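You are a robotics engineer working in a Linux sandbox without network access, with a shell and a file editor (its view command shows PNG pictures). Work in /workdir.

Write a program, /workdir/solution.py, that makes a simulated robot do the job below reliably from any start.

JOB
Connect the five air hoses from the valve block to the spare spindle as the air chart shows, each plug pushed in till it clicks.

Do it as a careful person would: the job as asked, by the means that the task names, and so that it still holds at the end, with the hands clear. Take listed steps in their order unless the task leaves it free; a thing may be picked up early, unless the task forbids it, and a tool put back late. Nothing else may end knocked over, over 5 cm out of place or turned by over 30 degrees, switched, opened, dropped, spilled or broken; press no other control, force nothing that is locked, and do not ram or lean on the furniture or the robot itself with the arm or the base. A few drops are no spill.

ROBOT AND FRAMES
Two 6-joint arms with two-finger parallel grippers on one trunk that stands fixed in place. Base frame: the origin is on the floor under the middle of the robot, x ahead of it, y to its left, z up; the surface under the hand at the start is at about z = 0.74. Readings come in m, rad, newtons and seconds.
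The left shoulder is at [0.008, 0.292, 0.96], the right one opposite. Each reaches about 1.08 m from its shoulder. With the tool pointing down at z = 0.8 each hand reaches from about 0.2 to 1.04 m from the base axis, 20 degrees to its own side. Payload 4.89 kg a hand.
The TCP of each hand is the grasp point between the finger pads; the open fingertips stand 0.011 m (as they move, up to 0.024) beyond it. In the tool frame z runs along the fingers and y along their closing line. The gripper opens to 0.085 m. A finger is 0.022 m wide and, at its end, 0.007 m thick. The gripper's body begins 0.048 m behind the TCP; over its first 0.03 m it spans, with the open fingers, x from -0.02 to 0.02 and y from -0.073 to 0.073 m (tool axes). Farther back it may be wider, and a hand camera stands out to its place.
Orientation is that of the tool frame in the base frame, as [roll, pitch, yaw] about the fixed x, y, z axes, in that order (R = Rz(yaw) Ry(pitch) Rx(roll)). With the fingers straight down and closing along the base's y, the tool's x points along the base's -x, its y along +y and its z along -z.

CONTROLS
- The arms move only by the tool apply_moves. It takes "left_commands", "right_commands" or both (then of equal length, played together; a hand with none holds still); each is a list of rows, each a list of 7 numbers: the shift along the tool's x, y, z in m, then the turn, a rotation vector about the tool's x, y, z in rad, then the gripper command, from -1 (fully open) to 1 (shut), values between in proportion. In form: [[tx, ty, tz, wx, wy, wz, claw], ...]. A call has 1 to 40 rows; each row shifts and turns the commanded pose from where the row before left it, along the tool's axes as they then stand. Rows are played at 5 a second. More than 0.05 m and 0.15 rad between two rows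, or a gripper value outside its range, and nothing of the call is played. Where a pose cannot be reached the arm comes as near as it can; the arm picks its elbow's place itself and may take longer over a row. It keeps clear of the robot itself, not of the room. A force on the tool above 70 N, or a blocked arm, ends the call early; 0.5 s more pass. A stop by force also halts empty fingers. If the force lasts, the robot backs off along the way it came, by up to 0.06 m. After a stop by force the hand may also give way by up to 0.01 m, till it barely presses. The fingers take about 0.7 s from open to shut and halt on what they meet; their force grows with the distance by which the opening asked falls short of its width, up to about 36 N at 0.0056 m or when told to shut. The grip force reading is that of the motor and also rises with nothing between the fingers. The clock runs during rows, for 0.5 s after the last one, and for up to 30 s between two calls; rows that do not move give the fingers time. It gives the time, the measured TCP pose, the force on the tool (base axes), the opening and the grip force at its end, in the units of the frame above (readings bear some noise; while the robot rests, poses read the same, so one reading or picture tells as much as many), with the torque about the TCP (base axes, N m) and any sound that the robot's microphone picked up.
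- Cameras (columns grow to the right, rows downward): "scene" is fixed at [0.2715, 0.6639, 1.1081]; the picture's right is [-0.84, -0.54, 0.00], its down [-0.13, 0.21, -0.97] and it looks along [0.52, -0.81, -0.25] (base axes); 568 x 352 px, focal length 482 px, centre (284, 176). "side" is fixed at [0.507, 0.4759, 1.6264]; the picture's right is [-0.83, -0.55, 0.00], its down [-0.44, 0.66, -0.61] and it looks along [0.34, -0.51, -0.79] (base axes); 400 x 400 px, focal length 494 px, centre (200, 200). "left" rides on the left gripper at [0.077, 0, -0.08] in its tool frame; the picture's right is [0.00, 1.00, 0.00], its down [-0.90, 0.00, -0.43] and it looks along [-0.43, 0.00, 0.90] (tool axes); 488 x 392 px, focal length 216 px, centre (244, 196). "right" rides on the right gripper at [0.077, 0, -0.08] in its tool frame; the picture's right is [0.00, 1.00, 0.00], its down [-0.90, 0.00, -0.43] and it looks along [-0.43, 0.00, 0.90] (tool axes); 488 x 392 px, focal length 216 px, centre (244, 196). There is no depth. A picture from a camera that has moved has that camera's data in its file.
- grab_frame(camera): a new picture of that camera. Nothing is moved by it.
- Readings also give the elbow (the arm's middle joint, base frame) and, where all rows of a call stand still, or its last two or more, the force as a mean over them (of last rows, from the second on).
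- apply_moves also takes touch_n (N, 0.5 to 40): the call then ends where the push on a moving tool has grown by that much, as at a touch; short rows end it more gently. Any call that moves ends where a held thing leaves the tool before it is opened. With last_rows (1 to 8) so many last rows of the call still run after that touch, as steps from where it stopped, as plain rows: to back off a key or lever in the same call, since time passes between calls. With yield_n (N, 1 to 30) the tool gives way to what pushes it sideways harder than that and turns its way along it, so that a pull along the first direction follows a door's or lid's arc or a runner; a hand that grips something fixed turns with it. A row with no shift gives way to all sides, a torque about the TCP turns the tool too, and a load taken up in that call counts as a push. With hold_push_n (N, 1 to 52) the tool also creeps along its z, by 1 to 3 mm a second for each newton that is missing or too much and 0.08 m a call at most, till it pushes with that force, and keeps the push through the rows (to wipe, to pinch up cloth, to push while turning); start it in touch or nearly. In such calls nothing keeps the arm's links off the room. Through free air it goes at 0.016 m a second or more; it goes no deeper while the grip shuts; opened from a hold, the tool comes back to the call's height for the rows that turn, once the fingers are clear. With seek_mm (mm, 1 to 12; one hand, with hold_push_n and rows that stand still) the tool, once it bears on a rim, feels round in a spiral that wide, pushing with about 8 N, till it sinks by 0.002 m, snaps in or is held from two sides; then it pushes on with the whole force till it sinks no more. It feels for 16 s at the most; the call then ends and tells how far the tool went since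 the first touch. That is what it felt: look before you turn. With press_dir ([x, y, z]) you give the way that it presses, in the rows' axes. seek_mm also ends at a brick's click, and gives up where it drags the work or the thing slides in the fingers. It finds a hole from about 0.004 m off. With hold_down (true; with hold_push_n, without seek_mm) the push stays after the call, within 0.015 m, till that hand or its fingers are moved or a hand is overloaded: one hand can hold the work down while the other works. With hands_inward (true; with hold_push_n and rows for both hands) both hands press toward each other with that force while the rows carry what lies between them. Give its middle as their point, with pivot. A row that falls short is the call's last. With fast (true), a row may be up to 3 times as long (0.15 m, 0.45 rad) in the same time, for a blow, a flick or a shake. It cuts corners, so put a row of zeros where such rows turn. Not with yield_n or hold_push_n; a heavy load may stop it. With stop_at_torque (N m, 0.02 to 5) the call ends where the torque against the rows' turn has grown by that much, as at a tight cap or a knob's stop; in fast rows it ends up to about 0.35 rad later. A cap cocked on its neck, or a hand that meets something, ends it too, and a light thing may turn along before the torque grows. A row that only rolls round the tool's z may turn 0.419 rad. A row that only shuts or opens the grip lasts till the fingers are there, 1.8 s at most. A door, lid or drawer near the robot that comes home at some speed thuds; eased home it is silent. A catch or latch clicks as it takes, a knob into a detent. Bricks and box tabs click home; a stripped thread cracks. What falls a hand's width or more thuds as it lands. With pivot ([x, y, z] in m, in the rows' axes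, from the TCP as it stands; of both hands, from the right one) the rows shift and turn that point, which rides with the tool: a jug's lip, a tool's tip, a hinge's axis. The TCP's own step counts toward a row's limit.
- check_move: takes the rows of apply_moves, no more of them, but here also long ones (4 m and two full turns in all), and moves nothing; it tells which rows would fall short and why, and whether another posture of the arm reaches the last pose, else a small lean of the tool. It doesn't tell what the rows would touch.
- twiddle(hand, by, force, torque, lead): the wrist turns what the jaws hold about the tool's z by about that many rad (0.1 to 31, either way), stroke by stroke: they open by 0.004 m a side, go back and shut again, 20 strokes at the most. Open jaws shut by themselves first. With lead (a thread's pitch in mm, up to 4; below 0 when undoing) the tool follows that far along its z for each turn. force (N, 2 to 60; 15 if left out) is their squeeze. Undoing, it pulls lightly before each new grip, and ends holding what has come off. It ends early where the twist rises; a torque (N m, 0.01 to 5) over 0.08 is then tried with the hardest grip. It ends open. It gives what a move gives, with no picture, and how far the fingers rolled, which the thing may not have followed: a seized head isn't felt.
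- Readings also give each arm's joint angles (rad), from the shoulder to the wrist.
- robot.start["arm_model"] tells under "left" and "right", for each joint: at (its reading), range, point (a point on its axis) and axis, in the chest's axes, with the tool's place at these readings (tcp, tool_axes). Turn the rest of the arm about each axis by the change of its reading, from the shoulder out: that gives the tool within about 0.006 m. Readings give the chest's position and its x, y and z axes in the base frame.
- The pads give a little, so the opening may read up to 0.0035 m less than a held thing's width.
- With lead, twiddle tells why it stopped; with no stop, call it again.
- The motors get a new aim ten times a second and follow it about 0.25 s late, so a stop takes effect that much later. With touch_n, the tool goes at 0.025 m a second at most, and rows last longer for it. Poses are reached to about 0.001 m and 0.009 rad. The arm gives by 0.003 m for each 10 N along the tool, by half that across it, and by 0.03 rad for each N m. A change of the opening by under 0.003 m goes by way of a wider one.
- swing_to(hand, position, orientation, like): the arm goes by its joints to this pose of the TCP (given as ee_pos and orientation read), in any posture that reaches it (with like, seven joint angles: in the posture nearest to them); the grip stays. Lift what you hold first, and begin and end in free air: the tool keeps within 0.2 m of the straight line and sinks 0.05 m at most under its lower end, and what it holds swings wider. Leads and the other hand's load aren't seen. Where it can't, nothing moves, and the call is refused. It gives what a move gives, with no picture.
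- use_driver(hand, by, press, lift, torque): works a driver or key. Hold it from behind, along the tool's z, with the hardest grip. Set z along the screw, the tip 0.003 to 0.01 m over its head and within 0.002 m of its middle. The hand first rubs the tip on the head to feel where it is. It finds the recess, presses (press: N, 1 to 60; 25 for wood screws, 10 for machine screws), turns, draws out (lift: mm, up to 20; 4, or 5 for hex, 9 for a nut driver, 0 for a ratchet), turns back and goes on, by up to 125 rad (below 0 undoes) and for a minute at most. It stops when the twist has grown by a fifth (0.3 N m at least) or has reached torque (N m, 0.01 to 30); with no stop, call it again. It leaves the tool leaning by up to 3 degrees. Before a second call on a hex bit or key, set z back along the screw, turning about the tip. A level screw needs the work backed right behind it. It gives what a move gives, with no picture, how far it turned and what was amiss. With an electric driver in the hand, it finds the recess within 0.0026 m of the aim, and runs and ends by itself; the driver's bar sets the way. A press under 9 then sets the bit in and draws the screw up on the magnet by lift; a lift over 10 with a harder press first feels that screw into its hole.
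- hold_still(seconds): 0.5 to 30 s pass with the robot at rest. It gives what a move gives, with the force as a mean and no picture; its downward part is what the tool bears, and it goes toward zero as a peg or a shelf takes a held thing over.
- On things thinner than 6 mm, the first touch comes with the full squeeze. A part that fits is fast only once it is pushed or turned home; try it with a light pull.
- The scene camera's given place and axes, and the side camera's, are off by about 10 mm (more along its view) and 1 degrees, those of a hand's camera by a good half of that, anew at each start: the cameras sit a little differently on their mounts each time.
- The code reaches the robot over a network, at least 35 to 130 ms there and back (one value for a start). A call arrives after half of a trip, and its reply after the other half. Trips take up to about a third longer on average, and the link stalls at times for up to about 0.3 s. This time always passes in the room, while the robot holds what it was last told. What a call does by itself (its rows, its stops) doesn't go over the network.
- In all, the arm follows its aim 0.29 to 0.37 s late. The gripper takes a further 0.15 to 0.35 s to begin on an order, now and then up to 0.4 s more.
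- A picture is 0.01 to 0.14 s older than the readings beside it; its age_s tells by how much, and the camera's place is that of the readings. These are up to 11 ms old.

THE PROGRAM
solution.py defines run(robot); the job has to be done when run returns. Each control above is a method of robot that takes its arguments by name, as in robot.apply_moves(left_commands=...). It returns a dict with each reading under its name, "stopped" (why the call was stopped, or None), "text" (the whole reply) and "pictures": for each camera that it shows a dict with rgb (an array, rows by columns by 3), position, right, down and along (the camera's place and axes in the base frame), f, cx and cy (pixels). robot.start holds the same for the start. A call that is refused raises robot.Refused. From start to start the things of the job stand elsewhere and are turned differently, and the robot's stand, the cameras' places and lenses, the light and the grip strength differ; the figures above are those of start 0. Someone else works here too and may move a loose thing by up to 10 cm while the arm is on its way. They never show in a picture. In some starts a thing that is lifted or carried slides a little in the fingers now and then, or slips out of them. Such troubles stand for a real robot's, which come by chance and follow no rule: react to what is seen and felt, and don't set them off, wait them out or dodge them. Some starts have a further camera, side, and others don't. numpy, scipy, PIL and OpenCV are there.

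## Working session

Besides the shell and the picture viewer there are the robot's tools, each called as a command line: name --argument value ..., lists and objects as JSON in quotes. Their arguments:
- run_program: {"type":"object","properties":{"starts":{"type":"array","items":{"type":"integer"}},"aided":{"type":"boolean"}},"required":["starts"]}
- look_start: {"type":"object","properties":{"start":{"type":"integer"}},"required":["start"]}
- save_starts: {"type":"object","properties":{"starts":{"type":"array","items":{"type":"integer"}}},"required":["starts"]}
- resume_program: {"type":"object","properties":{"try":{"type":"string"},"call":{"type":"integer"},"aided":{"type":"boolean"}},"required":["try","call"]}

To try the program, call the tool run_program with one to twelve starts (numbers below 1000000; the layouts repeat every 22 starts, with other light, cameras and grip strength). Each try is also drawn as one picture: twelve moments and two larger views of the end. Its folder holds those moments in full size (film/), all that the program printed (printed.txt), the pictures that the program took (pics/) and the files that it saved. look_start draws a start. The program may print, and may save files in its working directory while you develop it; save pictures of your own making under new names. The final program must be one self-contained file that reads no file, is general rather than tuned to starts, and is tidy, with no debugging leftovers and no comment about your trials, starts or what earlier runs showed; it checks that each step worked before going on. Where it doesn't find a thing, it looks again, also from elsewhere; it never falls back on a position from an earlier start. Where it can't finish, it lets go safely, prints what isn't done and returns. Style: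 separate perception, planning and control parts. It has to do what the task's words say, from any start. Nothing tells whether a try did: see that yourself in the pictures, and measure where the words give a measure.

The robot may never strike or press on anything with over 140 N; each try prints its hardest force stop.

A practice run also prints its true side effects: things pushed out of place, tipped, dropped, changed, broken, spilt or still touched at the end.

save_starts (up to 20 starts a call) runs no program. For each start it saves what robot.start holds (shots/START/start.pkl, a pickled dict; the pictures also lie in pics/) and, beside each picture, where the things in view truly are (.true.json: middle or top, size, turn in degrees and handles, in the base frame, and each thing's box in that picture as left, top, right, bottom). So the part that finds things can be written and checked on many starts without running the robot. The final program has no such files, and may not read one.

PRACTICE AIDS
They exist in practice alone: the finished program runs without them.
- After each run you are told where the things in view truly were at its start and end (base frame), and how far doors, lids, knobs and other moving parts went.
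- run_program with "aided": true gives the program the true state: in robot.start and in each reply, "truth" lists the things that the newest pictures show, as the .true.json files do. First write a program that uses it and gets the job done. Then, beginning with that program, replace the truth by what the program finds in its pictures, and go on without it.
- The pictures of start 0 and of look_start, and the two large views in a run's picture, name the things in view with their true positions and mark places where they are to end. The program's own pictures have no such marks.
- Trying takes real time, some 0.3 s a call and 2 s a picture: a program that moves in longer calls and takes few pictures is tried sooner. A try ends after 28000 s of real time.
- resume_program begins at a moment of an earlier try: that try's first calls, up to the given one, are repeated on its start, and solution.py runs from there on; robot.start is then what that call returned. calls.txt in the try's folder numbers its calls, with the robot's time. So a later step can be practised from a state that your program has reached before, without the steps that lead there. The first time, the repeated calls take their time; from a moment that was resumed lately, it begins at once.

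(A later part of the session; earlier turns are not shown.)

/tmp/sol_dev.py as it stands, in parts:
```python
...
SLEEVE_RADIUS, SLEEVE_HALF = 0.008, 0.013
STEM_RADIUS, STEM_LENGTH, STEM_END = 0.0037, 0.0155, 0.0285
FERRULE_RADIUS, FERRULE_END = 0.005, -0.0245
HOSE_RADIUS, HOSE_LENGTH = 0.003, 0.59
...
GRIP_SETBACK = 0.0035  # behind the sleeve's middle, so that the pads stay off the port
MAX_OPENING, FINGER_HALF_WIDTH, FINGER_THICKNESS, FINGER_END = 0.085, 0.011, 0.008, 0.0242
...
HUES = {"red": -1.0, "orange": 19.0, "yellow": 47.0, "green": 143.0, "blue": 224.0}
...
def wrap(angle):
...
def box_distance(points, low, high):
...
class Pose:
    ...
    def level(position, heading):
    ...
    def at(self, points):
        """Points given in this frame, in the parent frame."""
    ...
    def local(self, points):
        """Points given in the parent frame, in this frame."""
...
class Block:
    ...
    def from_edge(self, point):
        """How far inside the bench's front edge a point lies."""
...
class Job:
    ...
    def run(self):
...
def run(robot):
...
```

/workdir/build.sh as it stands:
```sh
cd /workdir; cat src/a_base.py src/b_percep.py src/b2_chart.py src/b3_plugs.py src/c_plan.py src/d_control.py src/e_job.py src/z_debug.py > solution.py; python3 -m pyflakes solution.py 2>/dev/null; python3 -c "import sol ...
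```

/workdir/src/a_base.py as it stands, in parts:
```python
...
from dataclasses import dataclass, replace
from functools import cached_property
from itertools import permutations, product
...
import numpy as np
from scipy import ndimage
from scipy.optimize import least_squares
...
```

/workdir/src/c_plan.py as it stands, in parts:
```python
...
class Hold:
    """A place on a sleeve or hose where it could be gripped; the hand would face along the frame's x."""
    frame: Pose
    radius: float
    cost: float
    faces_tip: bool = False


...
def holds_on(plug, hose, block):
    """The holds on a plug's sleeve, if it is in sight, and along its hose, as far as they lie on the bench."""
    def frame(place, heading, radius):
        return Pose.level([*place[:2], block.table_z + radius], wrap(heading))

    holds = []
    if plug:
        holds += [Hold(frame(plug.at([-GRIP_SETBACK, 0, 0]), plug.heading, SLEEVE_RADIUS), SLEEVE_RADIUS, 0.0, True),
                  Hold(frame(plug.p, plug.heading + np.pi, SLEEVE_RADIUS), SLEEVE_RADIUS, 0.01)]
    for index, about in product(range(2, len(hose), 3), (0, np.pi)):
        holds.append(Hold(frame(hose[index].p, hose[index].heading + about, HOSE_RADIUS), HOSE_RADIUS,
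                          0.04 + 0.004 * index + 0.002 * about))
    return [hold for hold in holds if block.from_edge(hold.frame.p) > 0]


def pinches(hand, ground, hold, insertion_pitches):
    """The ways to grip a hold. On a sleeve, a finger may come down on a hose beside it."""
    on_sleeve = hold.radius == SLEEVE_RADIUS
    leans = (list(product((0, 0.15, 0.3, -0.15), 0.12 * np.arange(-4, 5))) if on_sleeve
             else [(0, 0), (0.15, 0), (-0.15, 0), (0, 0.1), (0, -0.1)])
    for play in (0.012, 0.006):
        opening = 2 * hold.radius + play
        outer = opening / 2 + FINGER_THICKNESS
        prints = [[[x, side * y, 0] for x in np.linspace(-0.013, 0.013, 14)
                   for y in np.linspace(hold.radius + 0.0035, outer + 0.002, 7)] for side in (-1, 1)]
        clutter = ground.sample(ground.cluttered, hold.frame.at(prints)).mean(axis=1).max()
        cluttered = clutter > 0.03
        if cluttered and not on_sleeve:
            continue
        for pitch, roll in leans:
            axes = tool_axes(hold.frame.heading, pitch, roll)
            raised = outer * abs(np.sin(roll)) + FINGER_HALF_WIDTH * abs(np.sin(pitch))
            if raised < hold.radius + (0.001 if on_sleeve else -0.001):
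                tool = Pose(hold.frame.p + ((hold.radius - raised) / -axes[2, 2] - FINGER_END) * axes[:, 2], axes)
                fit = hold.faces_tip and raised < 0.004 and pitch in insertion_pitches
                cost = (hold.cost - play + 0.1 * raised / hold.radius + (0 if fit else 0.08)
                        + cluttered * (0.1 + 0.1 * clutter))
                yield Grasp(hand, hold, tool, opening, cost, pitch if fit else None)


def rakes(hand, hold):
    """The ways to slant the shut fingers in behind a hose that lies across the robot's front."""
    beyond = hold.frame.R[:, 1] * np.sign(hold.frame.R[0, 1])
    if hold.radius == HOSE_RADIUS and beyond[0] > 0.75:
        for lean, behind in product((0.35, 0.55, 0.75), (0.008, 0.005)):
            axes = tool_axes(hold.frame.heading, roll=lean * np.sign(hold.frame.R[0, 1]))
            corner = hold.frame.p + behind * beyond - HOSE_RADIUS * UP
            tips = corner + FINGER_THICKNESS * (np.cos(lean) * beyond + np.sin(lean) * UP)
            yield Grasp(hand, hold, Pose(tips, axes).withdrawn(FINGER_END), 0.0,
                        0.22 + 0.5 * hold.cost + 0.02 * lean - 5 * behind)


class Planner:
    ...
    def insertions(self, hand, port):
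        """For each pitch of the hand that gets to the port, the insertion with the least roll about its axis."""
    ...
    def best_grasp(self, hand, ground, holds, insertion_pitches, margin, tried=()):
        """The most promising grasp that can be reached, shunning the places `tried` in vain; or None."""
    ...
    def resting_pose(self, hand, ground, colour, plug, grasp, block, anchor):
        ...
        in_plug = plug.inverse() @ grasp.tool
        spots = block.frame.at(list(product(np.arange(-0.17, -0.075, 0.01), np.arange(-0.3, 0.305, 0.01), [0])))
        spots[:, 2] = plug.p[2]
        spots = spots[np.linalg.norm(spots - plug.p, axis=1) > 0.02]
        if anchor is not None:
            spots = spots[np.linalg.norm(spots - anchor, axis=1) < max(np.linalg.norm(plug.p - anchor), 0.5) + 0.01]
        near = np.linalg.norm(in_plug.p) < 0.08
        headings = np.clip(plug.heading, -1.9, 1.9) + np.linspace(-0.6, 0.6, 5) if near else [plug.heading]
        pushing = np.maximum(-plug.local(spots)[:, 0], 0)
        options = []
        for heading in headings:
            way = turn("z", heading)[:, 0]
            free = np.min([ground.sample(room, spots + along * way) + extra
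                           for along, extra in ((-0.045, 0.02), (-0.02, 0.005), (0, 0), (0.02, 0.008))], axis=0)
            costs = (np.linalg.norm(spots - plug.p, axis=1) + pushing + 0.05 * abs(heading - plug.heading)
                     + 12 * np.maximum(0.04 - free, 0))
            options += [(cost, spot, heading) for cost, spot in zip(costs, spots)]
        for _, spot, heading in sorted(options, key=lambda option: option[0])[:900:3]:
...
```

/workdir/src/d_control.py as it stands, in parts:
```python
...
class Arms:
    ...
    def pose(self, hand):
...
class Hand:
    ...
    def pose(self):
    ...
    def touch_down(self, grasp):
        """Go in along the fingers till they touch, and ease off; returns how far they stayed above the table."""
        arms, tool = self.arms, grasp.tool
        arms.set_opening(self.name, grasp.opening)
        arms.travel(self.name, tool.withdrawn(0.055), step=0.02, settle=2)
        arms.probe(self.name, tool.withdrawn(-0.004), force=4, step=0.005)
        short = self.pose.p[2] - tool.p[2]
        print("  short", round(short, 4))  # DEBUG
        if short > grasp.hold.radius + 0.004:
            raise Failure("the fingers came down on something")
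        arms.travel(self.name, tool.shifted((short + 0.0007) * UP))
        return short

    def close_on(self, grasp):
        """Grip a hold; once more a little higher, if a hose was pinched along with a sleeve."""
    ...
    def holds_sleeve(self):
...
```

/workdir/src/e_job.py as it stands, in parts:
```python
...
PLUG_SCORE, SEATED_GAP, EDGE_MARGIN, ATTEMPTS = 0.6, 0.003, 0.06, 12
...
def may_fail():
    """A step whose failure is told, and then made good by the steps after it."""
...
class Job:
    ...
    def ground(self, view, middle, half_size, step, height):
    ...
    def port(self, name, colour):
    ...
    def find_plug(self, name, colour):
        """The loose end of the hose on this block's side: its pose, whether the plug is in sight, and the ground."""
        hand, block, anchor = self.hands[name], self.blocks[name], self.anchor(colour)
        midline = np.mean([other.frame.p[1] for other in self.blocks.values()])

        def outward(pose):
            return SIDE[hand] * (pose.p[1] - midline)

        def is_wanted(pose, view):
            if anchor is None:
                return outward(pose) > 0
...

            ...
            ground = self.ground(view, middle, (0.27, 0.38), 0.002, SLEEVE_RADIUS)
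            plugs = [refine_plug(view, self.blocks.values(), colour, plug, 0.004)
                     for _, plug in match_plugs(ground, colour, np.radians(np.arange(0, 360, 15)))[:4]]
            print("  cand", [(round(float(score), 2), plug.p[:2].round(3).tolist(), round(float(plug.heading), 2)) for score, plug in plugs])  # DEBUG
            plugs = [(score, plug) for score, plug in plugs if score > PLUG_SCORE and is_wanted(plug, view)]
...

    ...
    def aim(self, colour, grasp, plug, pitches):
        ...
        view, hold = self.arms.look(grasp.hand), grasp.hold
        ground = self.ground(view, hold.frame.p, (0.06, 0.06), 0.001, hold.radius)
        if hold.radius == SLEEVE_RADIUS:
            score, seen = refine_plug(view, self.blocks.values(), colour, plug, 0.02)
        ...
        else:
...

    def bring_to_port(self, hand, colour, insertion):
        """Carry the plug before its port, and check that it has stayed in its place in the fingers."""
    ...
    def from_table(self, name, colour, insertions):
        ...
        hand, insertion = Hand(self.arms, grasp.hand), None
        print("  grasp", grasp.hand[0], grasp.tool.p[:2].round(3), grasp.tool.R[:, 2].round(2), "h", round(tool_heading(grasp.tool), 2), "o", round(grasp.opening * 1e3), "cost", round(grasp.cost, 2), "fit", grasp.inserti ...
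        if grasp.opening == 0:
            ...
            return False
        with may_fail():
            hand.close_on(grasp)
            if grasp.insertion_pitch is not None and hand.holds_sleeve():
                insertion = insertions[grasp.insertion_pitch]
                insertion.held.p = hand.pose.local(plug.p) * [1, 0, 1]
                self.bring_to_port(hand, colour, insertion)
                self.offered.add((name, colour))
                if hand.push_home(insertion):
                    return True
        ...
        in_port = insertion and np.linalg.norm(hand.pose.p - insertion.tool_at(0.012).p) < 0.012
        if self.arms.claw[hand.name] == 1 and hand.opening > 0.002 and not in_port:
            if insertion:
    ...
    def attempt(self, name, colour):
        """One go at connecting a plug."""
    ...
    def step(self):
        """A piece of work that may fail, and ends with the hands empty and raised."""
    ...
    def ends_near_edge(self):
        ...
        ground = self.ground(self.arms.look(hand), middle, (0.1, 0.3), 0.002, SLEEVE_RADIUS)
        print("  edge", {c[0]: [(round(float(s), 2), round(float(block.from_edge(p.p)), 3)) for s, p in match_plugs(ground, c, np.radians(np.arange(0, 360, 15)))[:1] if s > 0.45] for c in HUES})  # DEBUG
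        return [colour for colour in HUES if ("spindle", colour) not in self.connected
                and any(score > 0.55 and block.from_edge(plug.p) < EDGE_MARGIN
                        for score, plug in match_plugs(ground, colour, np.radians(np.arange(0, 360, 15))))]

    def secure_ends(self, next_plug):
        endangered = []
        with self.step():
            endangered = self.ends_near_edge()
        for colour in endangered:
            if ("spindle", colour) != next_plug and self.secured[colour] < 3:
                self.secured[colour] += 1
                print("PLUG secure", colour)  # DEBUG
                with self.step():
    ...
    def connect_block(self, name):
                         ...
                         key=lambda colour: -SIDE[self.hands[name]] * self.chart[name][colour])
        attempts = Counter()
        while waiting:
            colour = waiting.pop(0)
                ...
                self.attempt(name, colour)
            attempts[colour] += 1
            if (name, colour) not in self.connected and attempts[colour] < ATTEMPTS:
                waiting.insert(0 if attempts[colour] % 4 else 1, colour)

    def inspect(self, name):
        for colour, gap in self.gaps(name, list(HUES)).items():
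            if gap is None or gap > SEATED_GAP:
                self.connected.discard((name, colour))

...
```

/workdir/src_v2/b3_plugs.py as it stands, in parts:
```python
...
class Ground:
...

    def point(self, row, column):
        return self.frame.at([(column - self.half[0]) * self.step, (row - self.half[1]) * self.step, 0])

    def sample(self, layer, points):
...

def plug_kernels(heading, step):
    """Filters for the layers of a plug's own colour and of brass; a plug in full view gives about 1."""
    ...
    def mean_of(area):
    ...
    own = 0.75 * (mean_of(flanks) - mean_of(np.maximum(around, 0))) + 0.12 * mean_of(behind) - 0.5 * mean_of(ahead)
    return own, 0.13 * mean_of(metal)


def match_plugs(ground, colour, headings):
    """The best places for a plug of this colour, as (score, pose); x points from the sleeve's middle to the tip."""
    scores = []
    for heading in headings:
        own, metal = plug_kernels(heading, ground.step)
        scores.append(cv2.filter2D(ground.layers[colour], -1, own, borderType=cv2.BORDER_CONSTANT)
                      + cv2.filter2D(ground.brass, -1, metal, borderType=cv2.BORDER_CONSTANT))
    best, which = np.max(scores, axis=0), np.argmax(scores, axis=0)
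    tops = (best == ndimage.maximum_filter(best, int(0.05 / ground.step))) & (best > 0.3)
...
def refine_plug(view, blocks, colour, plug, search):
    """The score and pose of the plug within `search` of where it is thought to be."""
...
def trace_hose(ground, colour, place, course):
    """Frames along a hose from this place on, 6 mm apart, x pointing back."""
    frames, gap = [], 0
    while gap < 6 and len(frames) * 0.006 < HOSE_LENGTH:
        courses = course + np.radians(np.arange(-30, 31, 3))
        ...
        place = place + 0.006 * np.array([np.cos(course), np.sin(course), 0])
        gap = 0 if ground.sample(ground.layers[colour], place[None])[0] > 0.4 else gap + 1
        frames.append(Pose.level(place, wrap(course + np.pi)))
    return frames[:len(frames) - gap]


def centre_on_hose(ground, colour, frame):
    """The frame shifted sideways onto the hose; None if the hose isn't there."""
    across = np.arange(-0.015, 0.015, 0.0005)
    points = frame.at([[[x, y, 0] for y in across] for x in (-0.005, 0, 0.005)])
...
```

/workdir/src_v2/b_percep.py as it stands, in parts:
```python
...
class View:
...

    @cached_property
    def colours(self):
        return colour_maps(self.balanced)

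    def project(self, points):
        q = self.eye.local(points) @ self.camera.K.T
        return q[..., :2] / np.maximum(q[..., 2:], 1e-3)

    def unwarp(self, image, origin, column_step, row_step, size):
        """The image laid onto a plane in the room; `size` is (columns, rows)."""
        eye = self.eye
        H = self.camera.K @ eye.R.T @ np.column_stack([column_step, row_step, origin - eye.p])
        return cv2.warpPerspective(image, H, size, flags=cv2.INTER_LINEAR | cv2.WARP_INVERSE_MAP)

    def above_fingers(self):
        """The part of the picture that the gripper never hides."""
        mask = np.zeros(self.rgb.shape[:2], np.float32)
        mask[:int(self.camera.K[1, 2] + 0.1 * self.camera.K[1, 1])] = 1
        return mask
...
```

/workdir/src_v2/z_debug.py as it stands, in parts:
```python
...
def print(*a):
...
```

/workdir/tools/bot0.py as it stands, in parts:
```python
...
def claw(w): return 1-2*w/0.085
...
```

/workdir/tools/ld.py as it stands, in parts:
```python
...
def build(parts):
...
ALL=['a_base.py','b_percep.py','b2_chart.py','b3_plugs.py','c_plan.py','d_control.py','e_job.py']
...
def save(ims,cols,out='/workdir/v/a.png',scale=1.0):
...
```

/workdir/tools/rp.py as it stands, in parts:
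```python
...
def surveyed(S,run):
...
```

View /workdir/v/a.png

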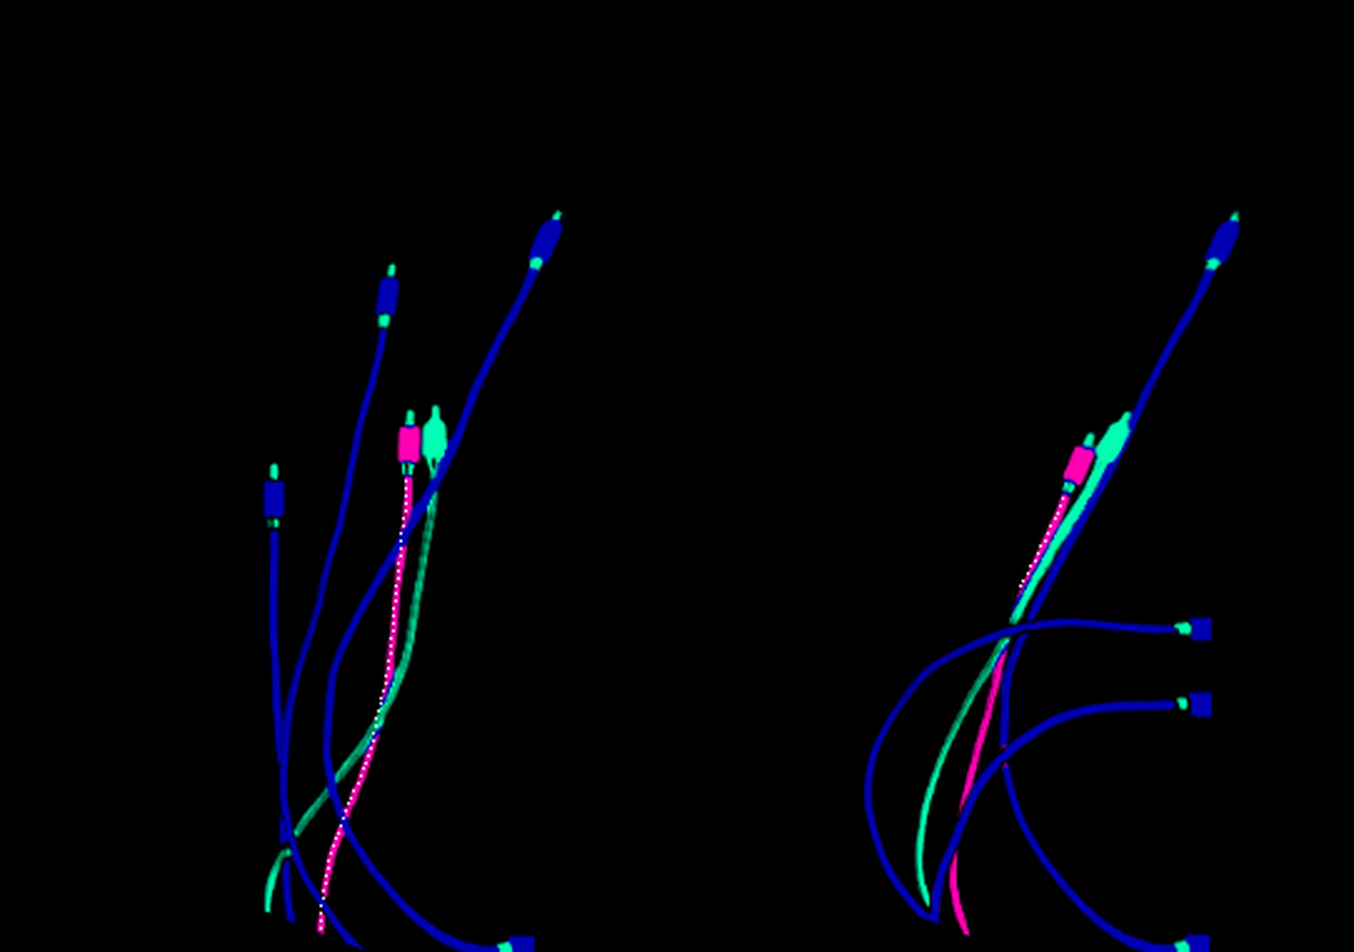

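```bash
cd /workdir && rm -rf src_v4 && cp -r src src_v4 && python3 - <<'E'
import re
def sub(f,a,b,n=1):
    s=open(f).read(); assert s.count(a)>=1,(f,a); open(f,'w').write(s.replace(a,b) if n==0 else s.replace(a,b,n))
f='src/b3_plugs.py'
sub(f,'''    def point(self, row, column):
        return self.frame.at([(column - self.half[0]) * self.step, (row - self.half[1]) * self.step, 0])
''','''    @cached_property
    def plugs(self):
        """For each colour, the likely places of its plugs."""
        return {colour: match_plugs(self, colour, np.radians(np.arange(0, 360, 15))) for colour in HUES}

    @cached_property
    def tall(self):
        """The part of the clutter that is plugs, which stand higher than hoses."""
        points, tall = self.point(*np.indices(self.seen.shape)), np.zeros_like(self.seen)
        for colour, matches in self.plugs.items():
            for plug in (plug for score, plug in matches if score > 0.5):
                near = box_distance(plug.local(points), [FERRULE_END, 0, 0], [STEM_END - 0.006, 0, 0]) < 0.011
                tall = np.maximum(tall, near * np.minimum(self.layers[colour] + self.brass, 1))
        return tall

    def point(self, row, column):
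        return self.frame.at(self.step * np.stack([column - self.half[0], row - self.half[1], 0 * row], axis=-1))
''')
sub(f,'''    frames, gap = [], 0
    while gap < 6 and len(frames) * 0.006 < HOSE_LENGTH:''','''    frames, seen, doubt = [], 0, 0
    while doubt < 6 and len(frames) * 0.006 < HOSE_LENGTH:''')
sub(f,'''        gap = 0 if ground.sample(ground.layers[colour], place[None])[0] > 0.4 else gap + 1
        frames.append(Pose.level(place, wrap(course + np.pi)))
    return frames[:len(frames) - gap]
''','''        frames.append(Pose.level(place, wrap(course + np.pi)))
        if ground.sample(ground.layers[colour], place[None])[0] > 0.4:
            seen, doubt = len(frames), 0
        else:
            doubt += 1 - 0.7 * ground.sample(ground.cluttered, place[None])[0]
    return frames[:seen]
''')
f='src/c_plan.py'
sub(f,'''    """A place on a sleeve or hose where it could be gripped; the hand would face along the frame's x."""
    frame: Pose
    radius: float
    cost: float
    faces_tip: bool = False
''','''    """A place on a plug or hose where it could be gripped; the hand would face along the frame's x."""
    frame: Pose
    radius: float
    cost: float
    for_insertion: bool = False

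    @property
    def on_plug(self):
        return self.radius > HOSE_RADIUS

    @property
    def height(self):
        return SLEEVE_RADIUS if self.on_plug else HOSE_RADIUS
''')
sub(f,'''    """The holds on a plug's sleeve, if it is in sight, and along its hose, as far as they lie on the bench."""
    def frame(place, heading, radius):
        return Pose.level([*place[:2], block.table_z + radius], wrap(heading))

    holds = []
    if plug:
        holds += [Hold(frame(plug.at([-GRIP_SETBACK, 0, 0]), plug.heading, SLEEVE_RADIUS), SLEEVE_RADIUS, 0.0, True),
                  Hold(frame(plug.p, plug.heading + np.pi, SLEEVE_RADIUS), SLEEVE_RADIUS, 0.01)]
    for index, about in product(range(2, len(hose), 3), (0, np.pi)):
        holds.append(Hold(frame(hose[index].p, hose[index].heading + about, HOSE_RADIUS), HOSE_RADIUS,
                          0.04 + 0.004 * index + 0.002 * about))
    return [hold for hold in holds if block.from_edge(hold.frame.p) > 0]
''','''    """The holds on a plug, if it is in sight, and along its hose, as far as they lie on the bench."""
    places = [(frame, HOSE_RADIUS, 0.04 + 0.004 * index) for index, frame in enumerate(hose) if index % 3 == 2]
    if plug:
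        places += [(plug @ Pose.level([along, 0, 0], 0), radius, cost) for along, radius, cost in
                   ((-GRIP_SETBACK, SLEEVE_RADIUS, 0.0), (-0.029, FERRULE_RADIUS, 0.03), (0.029, STEM_RADIUS, 0.04))]
    holds = []
    for (place, radius, cost), about in product(places, (0, np.pi)):
        hold = Hold(place, radius, cost + 0.003 * about, for_insertion=radius == SLEEVE_RADIUS and not about)
        hold.frame = Pose.level([*place.p[:2], block.table_z + hold.height], wrap(place.heading + about))
        holds.append(hold)
    return [hold for hold in holds if block.from_edge(hold.frame.p) > 0]
''')
sub(f,'''    """The ways to grip a hold. On a sleeve, a finger may come down on a hose beside it."""
    on_sleeve = hold.radius == SLEEVE_RADIUS
    leans = (list(product((0, 0.15, 0.3, -0.15), 0.12 * np.arange(-4, 5))) if on_sleeve
''','''    """The ways to grip a hold. Beside a plug, a finger may come down on a hose."""
    leans = (list(product((0, 0.15, 0.3, -0.15), 0.12 * np.arange(-4, 5))) if hold.on_plug
''')
sub(f,'''        clutter = ground.sample(ground.cluttered, hold.frame.at(prints)).mean(axis=1).max()
        cluttered = clutter > 0.03
        if cluttered and not on_sleeve:
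            continue
''','''        clutter, tall = (ground.sample(layer, hold.frame.at(prints)).mean(axis=1).max()
                         for layer in (ground.cluttered, ground.tall))
        if clutter > 0.03 and not hold.on_plug:
            continue
        crowding = (clutter > 0.03) * (0.1 + 0.1 * clutter) + (tall > 0.03) * (0.05 + tall)
''')
sub(f,'''            if raised < hold.radius + (0.001 if on_sleeve else -0.001):
                tool = Pose(hold.frame.p + ((hold.radius - raised) / -axes[2, 2] - FINGER_END) * axes[:, 2], axes)
                fit = hold.faces_tip and raised < 0.004 and pitch in insertion_pitches
                cost = (hold.cost - play + 0.1 * raised / hold.radius + (0 if fit else 0.08)
                        + cluttered * (0.1 + 0.1 * clutter))
''','''            if raised < hold.height + (0.001 if hold.radius == SLEEVE_RADIUS else -0.001):
                tool = Pose(hold.frame.p + ((hold.height - raised) / -axes[2, 2] - FINGER_END) * axes[:, 2], axes)
                fit = hold.for_insertion and raised < 0.004 and pitch in insertion_pitches
                cost = hold.cost + crowding - play + 0.1 * raised / hold.height + (0 if fit else 0.08)
''')
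sub(f,"    if hold.radius == HOSE_RADIUS and beyond[0] > 0.75:","    if not hold.on_plug and beyond[0] > 0.75:")
f='src/d_control.py'
sub(f,"if short > grasp.hold.radius + 0.004:","if short > grasp.hold.height + 0.004:")
f='src/e_job.py'
sub(f,'''            plugs = [refine_plug(view, self.blocks.values(), colour, plug, 0.004)
                     for _, plug in match_plugs(ground, colour, np.radians(np.arange(0, 360, 15)))[:4]]
''','''            plugs = [refine_plug(view, self.blocks.values(), colour, plug, 0.004) for _, plug in ground.plugs[colour][:4]]
''')
sub(f,'''        ground = self.ground(view, hold.frame.p, (0.06, 0.06), 0.001, hold.radius)
        if hold.radius == SLEEVE_RADIUS:''','''        ground = self.ground(view, hold.frame.p, (0.08, 0.08), 0.001, hold.height)
        if hold.on_plug:''')
sub(f,'''        with may_fail():
            hand.close_on(grasp)
            if grasp.insertion_pitch is not None and hand.holds_sleeve():
                insertion = insertions[grasp.insertion_pitch]
                insertion.held.p = hand.pose.local(plug.p) * [1, 0, 1]
                self.bring_to_port(hand, colour, insertion)
''','''        hand.close_on(grasp)
        if grasp.insertion_pitch is not None and hand.holds_sleeve():
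            insertion = insertions[grasp.insertion_pitch]
            insertion.held.p = hand.pose.local(plug.p) * [1, 0, 1]
            with may_fail():
                self.bring_to_port(hand, colour, insertion)
''')
sub(f,"if self.arms.claw[hand.name] == 1 and hand.opening > 0.002 and not in_port:","if hand.opening > 0.002 and not in_port:")
sub(f,'''"o", round(grasp.opening * 1e3),''','''"r", grasp.hold.radius, "o", round(grasp.opening * 1e3),''')
sub(f,'''match_plugs(ground, c, np.radians(np.arange(0, 360, 15)))[:1]''','''ground.plugs[c][:1]''')
sub(f,'''                and any(score > 0.55 and block.from_edge(plug.p) < EDGE_MARGIN
                        for score, plug in match_plugs(ground, colour, np.radians(np.arange(0, 360, 15))))]''','''                and any(score > 0.55 and block.from_edge(plug.p) < EDGE_MARGIN for score, plug in ground.plugs[colour])]''')
sub(f,'''        attempts = Counter()
        while waiting:''','''        attempts, failures = Counter(), Counter()
        while waiting:''')
sub(f,'''            with self.step():
                self.attempt(name, colour)
            attempts[colour] += 1
            if (name, colour) not in self.connected and attempts[colour] < ATTEMPTS:
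                waiting.insert(0 if attempts[colour] % 4 else 1, colour)
''','''            attempts[colour] += 1
            failures[colour] += 1
            with self.step():
                self.attempt(name, colour)
                failures[colour] = 0
            if (name, colour) not in self.connected and attempts[colour] < ATTEMPTS:
                waiting.insert(failures[colour] // 2 + (attempts[colour] % 4 == 0), colour)
''')
E
sh build.sh; cd tools; cat > q2.py <<'E'
from rp import *
S=build(ALL)
J,V,L=surveyed(S,'015_start16')
ims=[]
b=J.blocks['spindle']
for k,c in ((122,'red'),(122,'yellow'),(242,'red'),(242,'yellow'),(124,'red'),(244,'red')):
    v=V[k]
    g=J.ground(v,b.frame.at([-0.15,-0.11,-0.042]),(0.27,0.38),0.002,0.008)
    t=time.time(); pl=g.plugs[c][0][1]; sc,pl=S.refine_plug(v,J.blocks.values(),c,pl,0.004)
    if k in (124,244): g=J.ground(v,pl.p,(0.08,0.08),0.001,0.008)
    hose=S.trace_hose(g,c,pl.at([S.FERRULE_END,0,0]),pl.heading+np.pi)
    ins=J.planner.insertions('right',J.port('spindle',c))
    H=S.holds_on(pl,hose,b)
    print(k,c,len(hose),len(H))
    for h in H[::2]:
        G=list(S.pinches('right',g,h,ins))
        if G: G=min(G,key=lambda x:x.cost); print('  ',h.frame.p,h.radius,round(G.cost,3),G.opening)
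    G=J.planner.best_grasp('right',g,H,ins,0.005); print('best',G.hold.radius,G.cost,time.time()-t)
    im=np.dstack([g.layers['red'],g.tall,g.cluttered*0.7])*255
    for f in hose:
        q=(g.frame.local(f.p)[:2]/g.step+g.half).astype(int); im[min(q[1],im.shape[0]-1),min(q[0],im.shape[1]-1)]=255
    if c=='red': ims.append(im if k in(122,242) else cv2.resize(im,None,fx=1.6,fy=1.6))
save(ims,4,scale=1.4)
E
python3 q2.py
```

```text
122 red 62 46
   [ 0.757 -0.169  0.742] 0.003 0.236 0.018000000000000002
   [ 0.782 -0.386  0.747] 0.008 1.093 0.022
   [ 0.781 -0.361  0.747] 0.005 0.365 0.016
   [ 0.783 -0.419  0.747] 0.0037 0.405 0.0134
best 0.003 0.23600000321865083 3.8201258182525635
122 yellow 64 48
   [ 0.762 -0.176  0.742] 0.003 0.236 0.018000000000000002
   [ 0.803 -0.389  0.747] 0.008 1.132 0.022
   [ 0.803 -0.364  0.747] 0.005 0.401 0.016
   [ 0.803 -0.422  0.747] 0.0037 0.114 0.0134
best 0.0037 0.11399999812245369 3.134463310241699
242 red 14 14
   [ 0.775 -0.37   0.747] 0.008 0.852 0.028
   [ 0.766 -0.347  0.747] 0.005 0.286 0.022
   [ 0.787 -0.401  0.747] 0.0037 1.06 0.0134
best 0.005 0.2864550518989563 3.231102705001831
242 yellow 63 48
   [ 0.679 -0.165  0.742] 0.003 0.266 0.012
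   [ 0.671 -0.148  0.742] 0.003 0.272 0.018000000000000002
   [ 0.665 -0.132  0.742] 0.003 0.284 0.018000000000000002
   [ 0.659 -0.115  0.742] 0.003 0.296 0.018000000000000002
   [ 0.654 -0.097  0.742] 0.003 0.308 0.018000000000000002
   [ 0.651 -0.08   0.742] 0.003 0.32 0.018000000000000002
   [ 0.802 -0.388  0.747] 0.008 0.529 0.028
   [ 0.79  -0.366  0.747] 0.005 1.316 0.022
   [ 0.817 -0.417  0.747] 0.0037 0.429 0.0194
best 0.003 0.26600000441074373 3.2984185218811035
124 red 9 12
   [ 0.782 -0.388  0.747] 0.008 1.08 0.022
   [ 0.781 -0.362  0.747] 0.005 0.374 0.016
   [ 0.783 -0.42   0.747] 0.0037 0.383 0.0134
best 0.005 0.37444444179534914 3.7666492462158203
244 red 10 12
   [ 0.776 -0.371  0.747] 0.008 0.785 0.028
   [ 0.766 -0.347  0.747] 0.005 0.426 0.022
   [ 0.788 -0.401  0.747] 0.0037 0.981 0.0134
best 0.005 0.4261429476737976 3.7063684463500977
```

View /workdir/v/a.png

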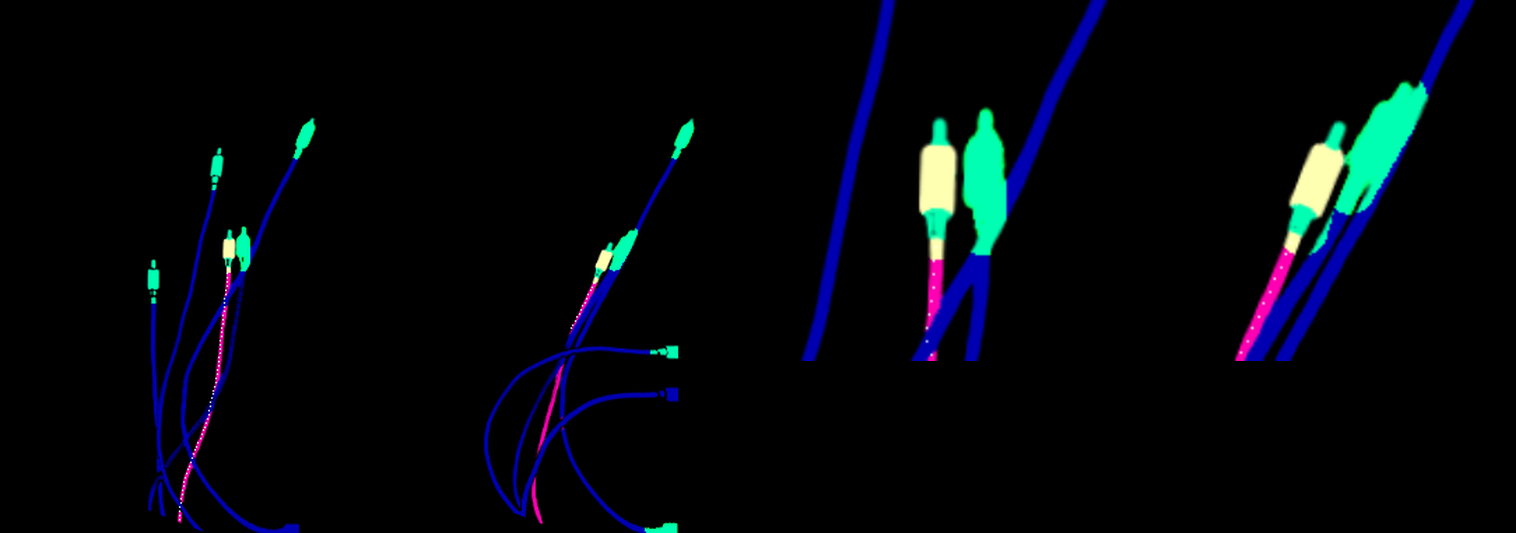

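```bash
cd /workdir && python3 - <<'E'
def sub(f,a,b,n=1):
    s=open(f).read(); assert s.count(a)>=1,(f,a); open(f,'w').write(s.replace(a,b) if n==0 else s.replace(a,b,n))
f='src/c_plan.py'
sub(f,'''        pushing = np.maximum(-plug.local(spots)[:, 0], 0)
''','''        ahead = plug.local(spots)[:, 0]  # a hose follows only when pulled, so a plug held from afar has to trail
        pushing = np.maximum(-ahead if near else 2 * (ahead + 0.05), 0)
''')
sub(f,"(tall > 0.03) * (0.05 + tall)","(tall > 0.03) * (0.03 + 0.6 * tall)")
f='src/b3_plugs.py'
sub(f,"def plug_kernels(heading, step):","@lru_cache(maxsize=None)\ndef plug_kernels(heading, step):")
sub('src/a_base.py',"from functools import cached_property","from functools import cached_property, lru_cache")
E
cd tools; cat > q3.py <<'E'
from rp import *
import cProfile,pstats
S=build(ALL)
J,V,L=surveyed(S,'015_start16')
b=J.blocks['spindle']
def f():
  for i in range(2):
    g=J.ground(V[122],b.frame.at([-0.15,-0.11,-0.042]),(0.27,0.38),0.002,0.008)
    t=time.process_time(); g.plugs; print(time.process_time()-t); g.tall; print(time.process_time()-t)
    g=J.ground(V[124],g.plugs['red'][0][1].p,(0.08,0.08),0.001,0.008)
    t=time.process_time(); g.plugs; print(time.process_time()-t); g.tall; print(time.process_time()-t)
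cProfile.run('f()','/tmp/p'); pstats.Stats('/tmp/p').sort_stats('tottime').print_stats(5)
E
python3 q3.py
```

```text
2.651789987
2.762314601
0.902134169
0.9143026130000003
3.598277756999999
3.7345098269999992
1.1203072250000012
1.1334573480000003
Mon Dec 21 19:04:43 2026    /tmp/p

         13392 function calls in 8.740 seconds

   Ordered by: internal time
   List reduced from 140 to 5 due to restriction <5>

   ncalls  tottime  percall  cumtime  percall filename:lineno(function)
      960    7.711    0.008    7.711    0.008 {filter2D}
       20    0.246    0.012    0.246    0.012 {method 'argmax' of 'numpy.ndarray' objects}
      354    0.236    0.001    0.236    0.001 {method 'reduce' of 'numpy.ufunc' objects}
        2    0.074    0.037    0.119    0.060 /tmp/sol_dev.py:221(colour_maps)
       20    0.073    0.004    8.271    0.414 /tmp/sol_dev.py:477(match_plugs)
```

```bash
cd /workdir && python3 - <<'E'
def sub(f,a,b,n=1):
    s=open(f).read(); assert s.count(a)>=1,(f,a); open(f,'w').write(s.replace(a,b) if n==0 else s.replace(a,b,n))
f='src/b3_plugs.py'
sub(f,'''def plug_kernels(heading, step):
    """Filters for the layers of a plug's own colour and of brass; a plug in full view gives about 1."""
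    reach = int(0.046 / step)
    v, u = step * np.mgrid[-reach:reach + 1, -reach:reach + 1]
''','''def plug_filters(heading, step, shape):
    """The spectra of filters for the layers of a plug's own colour and of brass; a plug in full view gives about 1."""
    v, u = np.meshgrid(*(step * size * fft.fftfreq(size) for size in shape), indexing="ij")
''')
sub(f,'''    return own, 0.13 * mean_of(metal)
''','''    return np.conj(fft.rfft2([own, 0.13 * mean_of(metal)]))
''')
sub(f,'''    scores = []
    for heading in headings:
        own, metal = plug_kernels(heading, ground.step)
        scores.append(cv2.filter2D(ground.layers[colour], -1, own, borderType=cv2.BORDER_CONSTANT)
                      + cv2.filter2D(ground.brass, -1, metal, borderType=cv2.BORDER_CONSTANT))
''','''    rows, columns = ground.seen.shape
    shape = tuple(fft.next_fast_len(size + int(0.046 / ground.step), real=True) for size in (rows, columns))
    spectra = fft.rfft2([ground.layers[colour], ground.brass], shape)
    scores = [fft.irfft2((spectra * plug_filters(heading, ground.step, shape)).sum(axis=0), shape)[:rows, :columns]
              for heading in headings]
''')
sub('src/a_base.py',"from scipy import ndimage","from scipy import fft, ndimage")
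E
cd tools; python3 q3.py;  python3 q2.py | head -30
```

```text
0.6724258349999999
0.755421283
0.23566858800000023
0.2440910569999999
0.28056142100000026
0.3650344000000003
0.11165632300000006
0.12294283799999972
Mon Dec 21 19:05:06 2026    /tmp/p

         41195 function calls (41187 primitive calls) in 1.611 seconds

   Ordered by: internal time
   List reduced from 187 to 5 due to restriction <5>

   ncalls  tottime  percall  cumtime  percall filename:lineno(function)
      480    0.274    0.001    0.274    0.001 {built-in method scipy.fft._pocketfft.pypocketfft.c2r}
      834    0.230    0.000    0.230    0.000 {method 'reduce' of 'numpy.ufunc' objects}
      384    0.191    0.000    0.287    0.001 /tmp/sol_dev.py:461(box)
       20    0.147    0.007    0.147    0.007 {method 'argmax' of 'numpy.ndarray' objects}
       20    0.097    0.005    1.297    0.065 /tmp/sol_dev.py:476(match_plugs)


122 red 62 46
   [ 0.757 -0.169  0.742] 0.003 0.236 0.018000000000000002
   [ 0.782 -0.386  0.747] 0.008 0.725 0.022
   [ 0.781 -0.361  0.747] 0.005 0.311 0.016
   [ 0.783 -0.419  0.747] 0.0037 0.332 0.0134
best 0.003 0.23600000321865083 1.1747138500213623
122 yellow 64 48
   [ 0.762 -0.176  0.742] 0.003 0.236 0.018000000000000002
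   [ 0.803 -0.389  0.747] 0.008 0.752 0.022
   [ 0.803 -0.364  0.747] 0.005 0.329 0.016
   [ 0.803 -0.422  0.747] 0.0037 0.114 0.0134
best 0.0037 0.11399999812245369 0.6354012489318848
242 red 14 14
   [ 0.775 -0.37   0.747] 0.008 0.583 0.028
   [ 0.766 -0.347  0.747] 0.005 0.286 0.022
   [ 0.787 -0.401  0.747] 0.0037 0.749 0.0134
best 0.005 0.2864550518989563 0.5709764957427979
242 yellow 63 48
   [ 0.679 -0.165  0.742] 0.003 0.266 0.012
   [ 0.671 -0.148  0.742] 0.003 0.272 0.018000000000000002
   [ 0.665 -0.132  0.742] 0.003 0.284 0.018000000000000002
   [ 0.659 -0.115  0.742] 0.003 0.296 0.018000000000000002
   [ 0.654 -0.097  0.742] 0.003 0.308 0.018000000000000002
   [ 0.651 -0.08   0.742] 0.003 0.32 0.018000000000000002
   [ 0.802 -0.388  0.747] 0.008 0.367 0.028
   [ 0.79  -0.366  0.747] 0.005 0.908 0.022
   [ 0.817 -0.417  0.747] 0.0037 0.35 0.0194
best 0.003 0.26600000441074373 0.721682071685791
124 red 9 12
   [ 0.782 -0.388  0.747] 0.008 0.718 0.022
```

```bash
cd /workdir && sh build.sh
```

```text
(no output)
```

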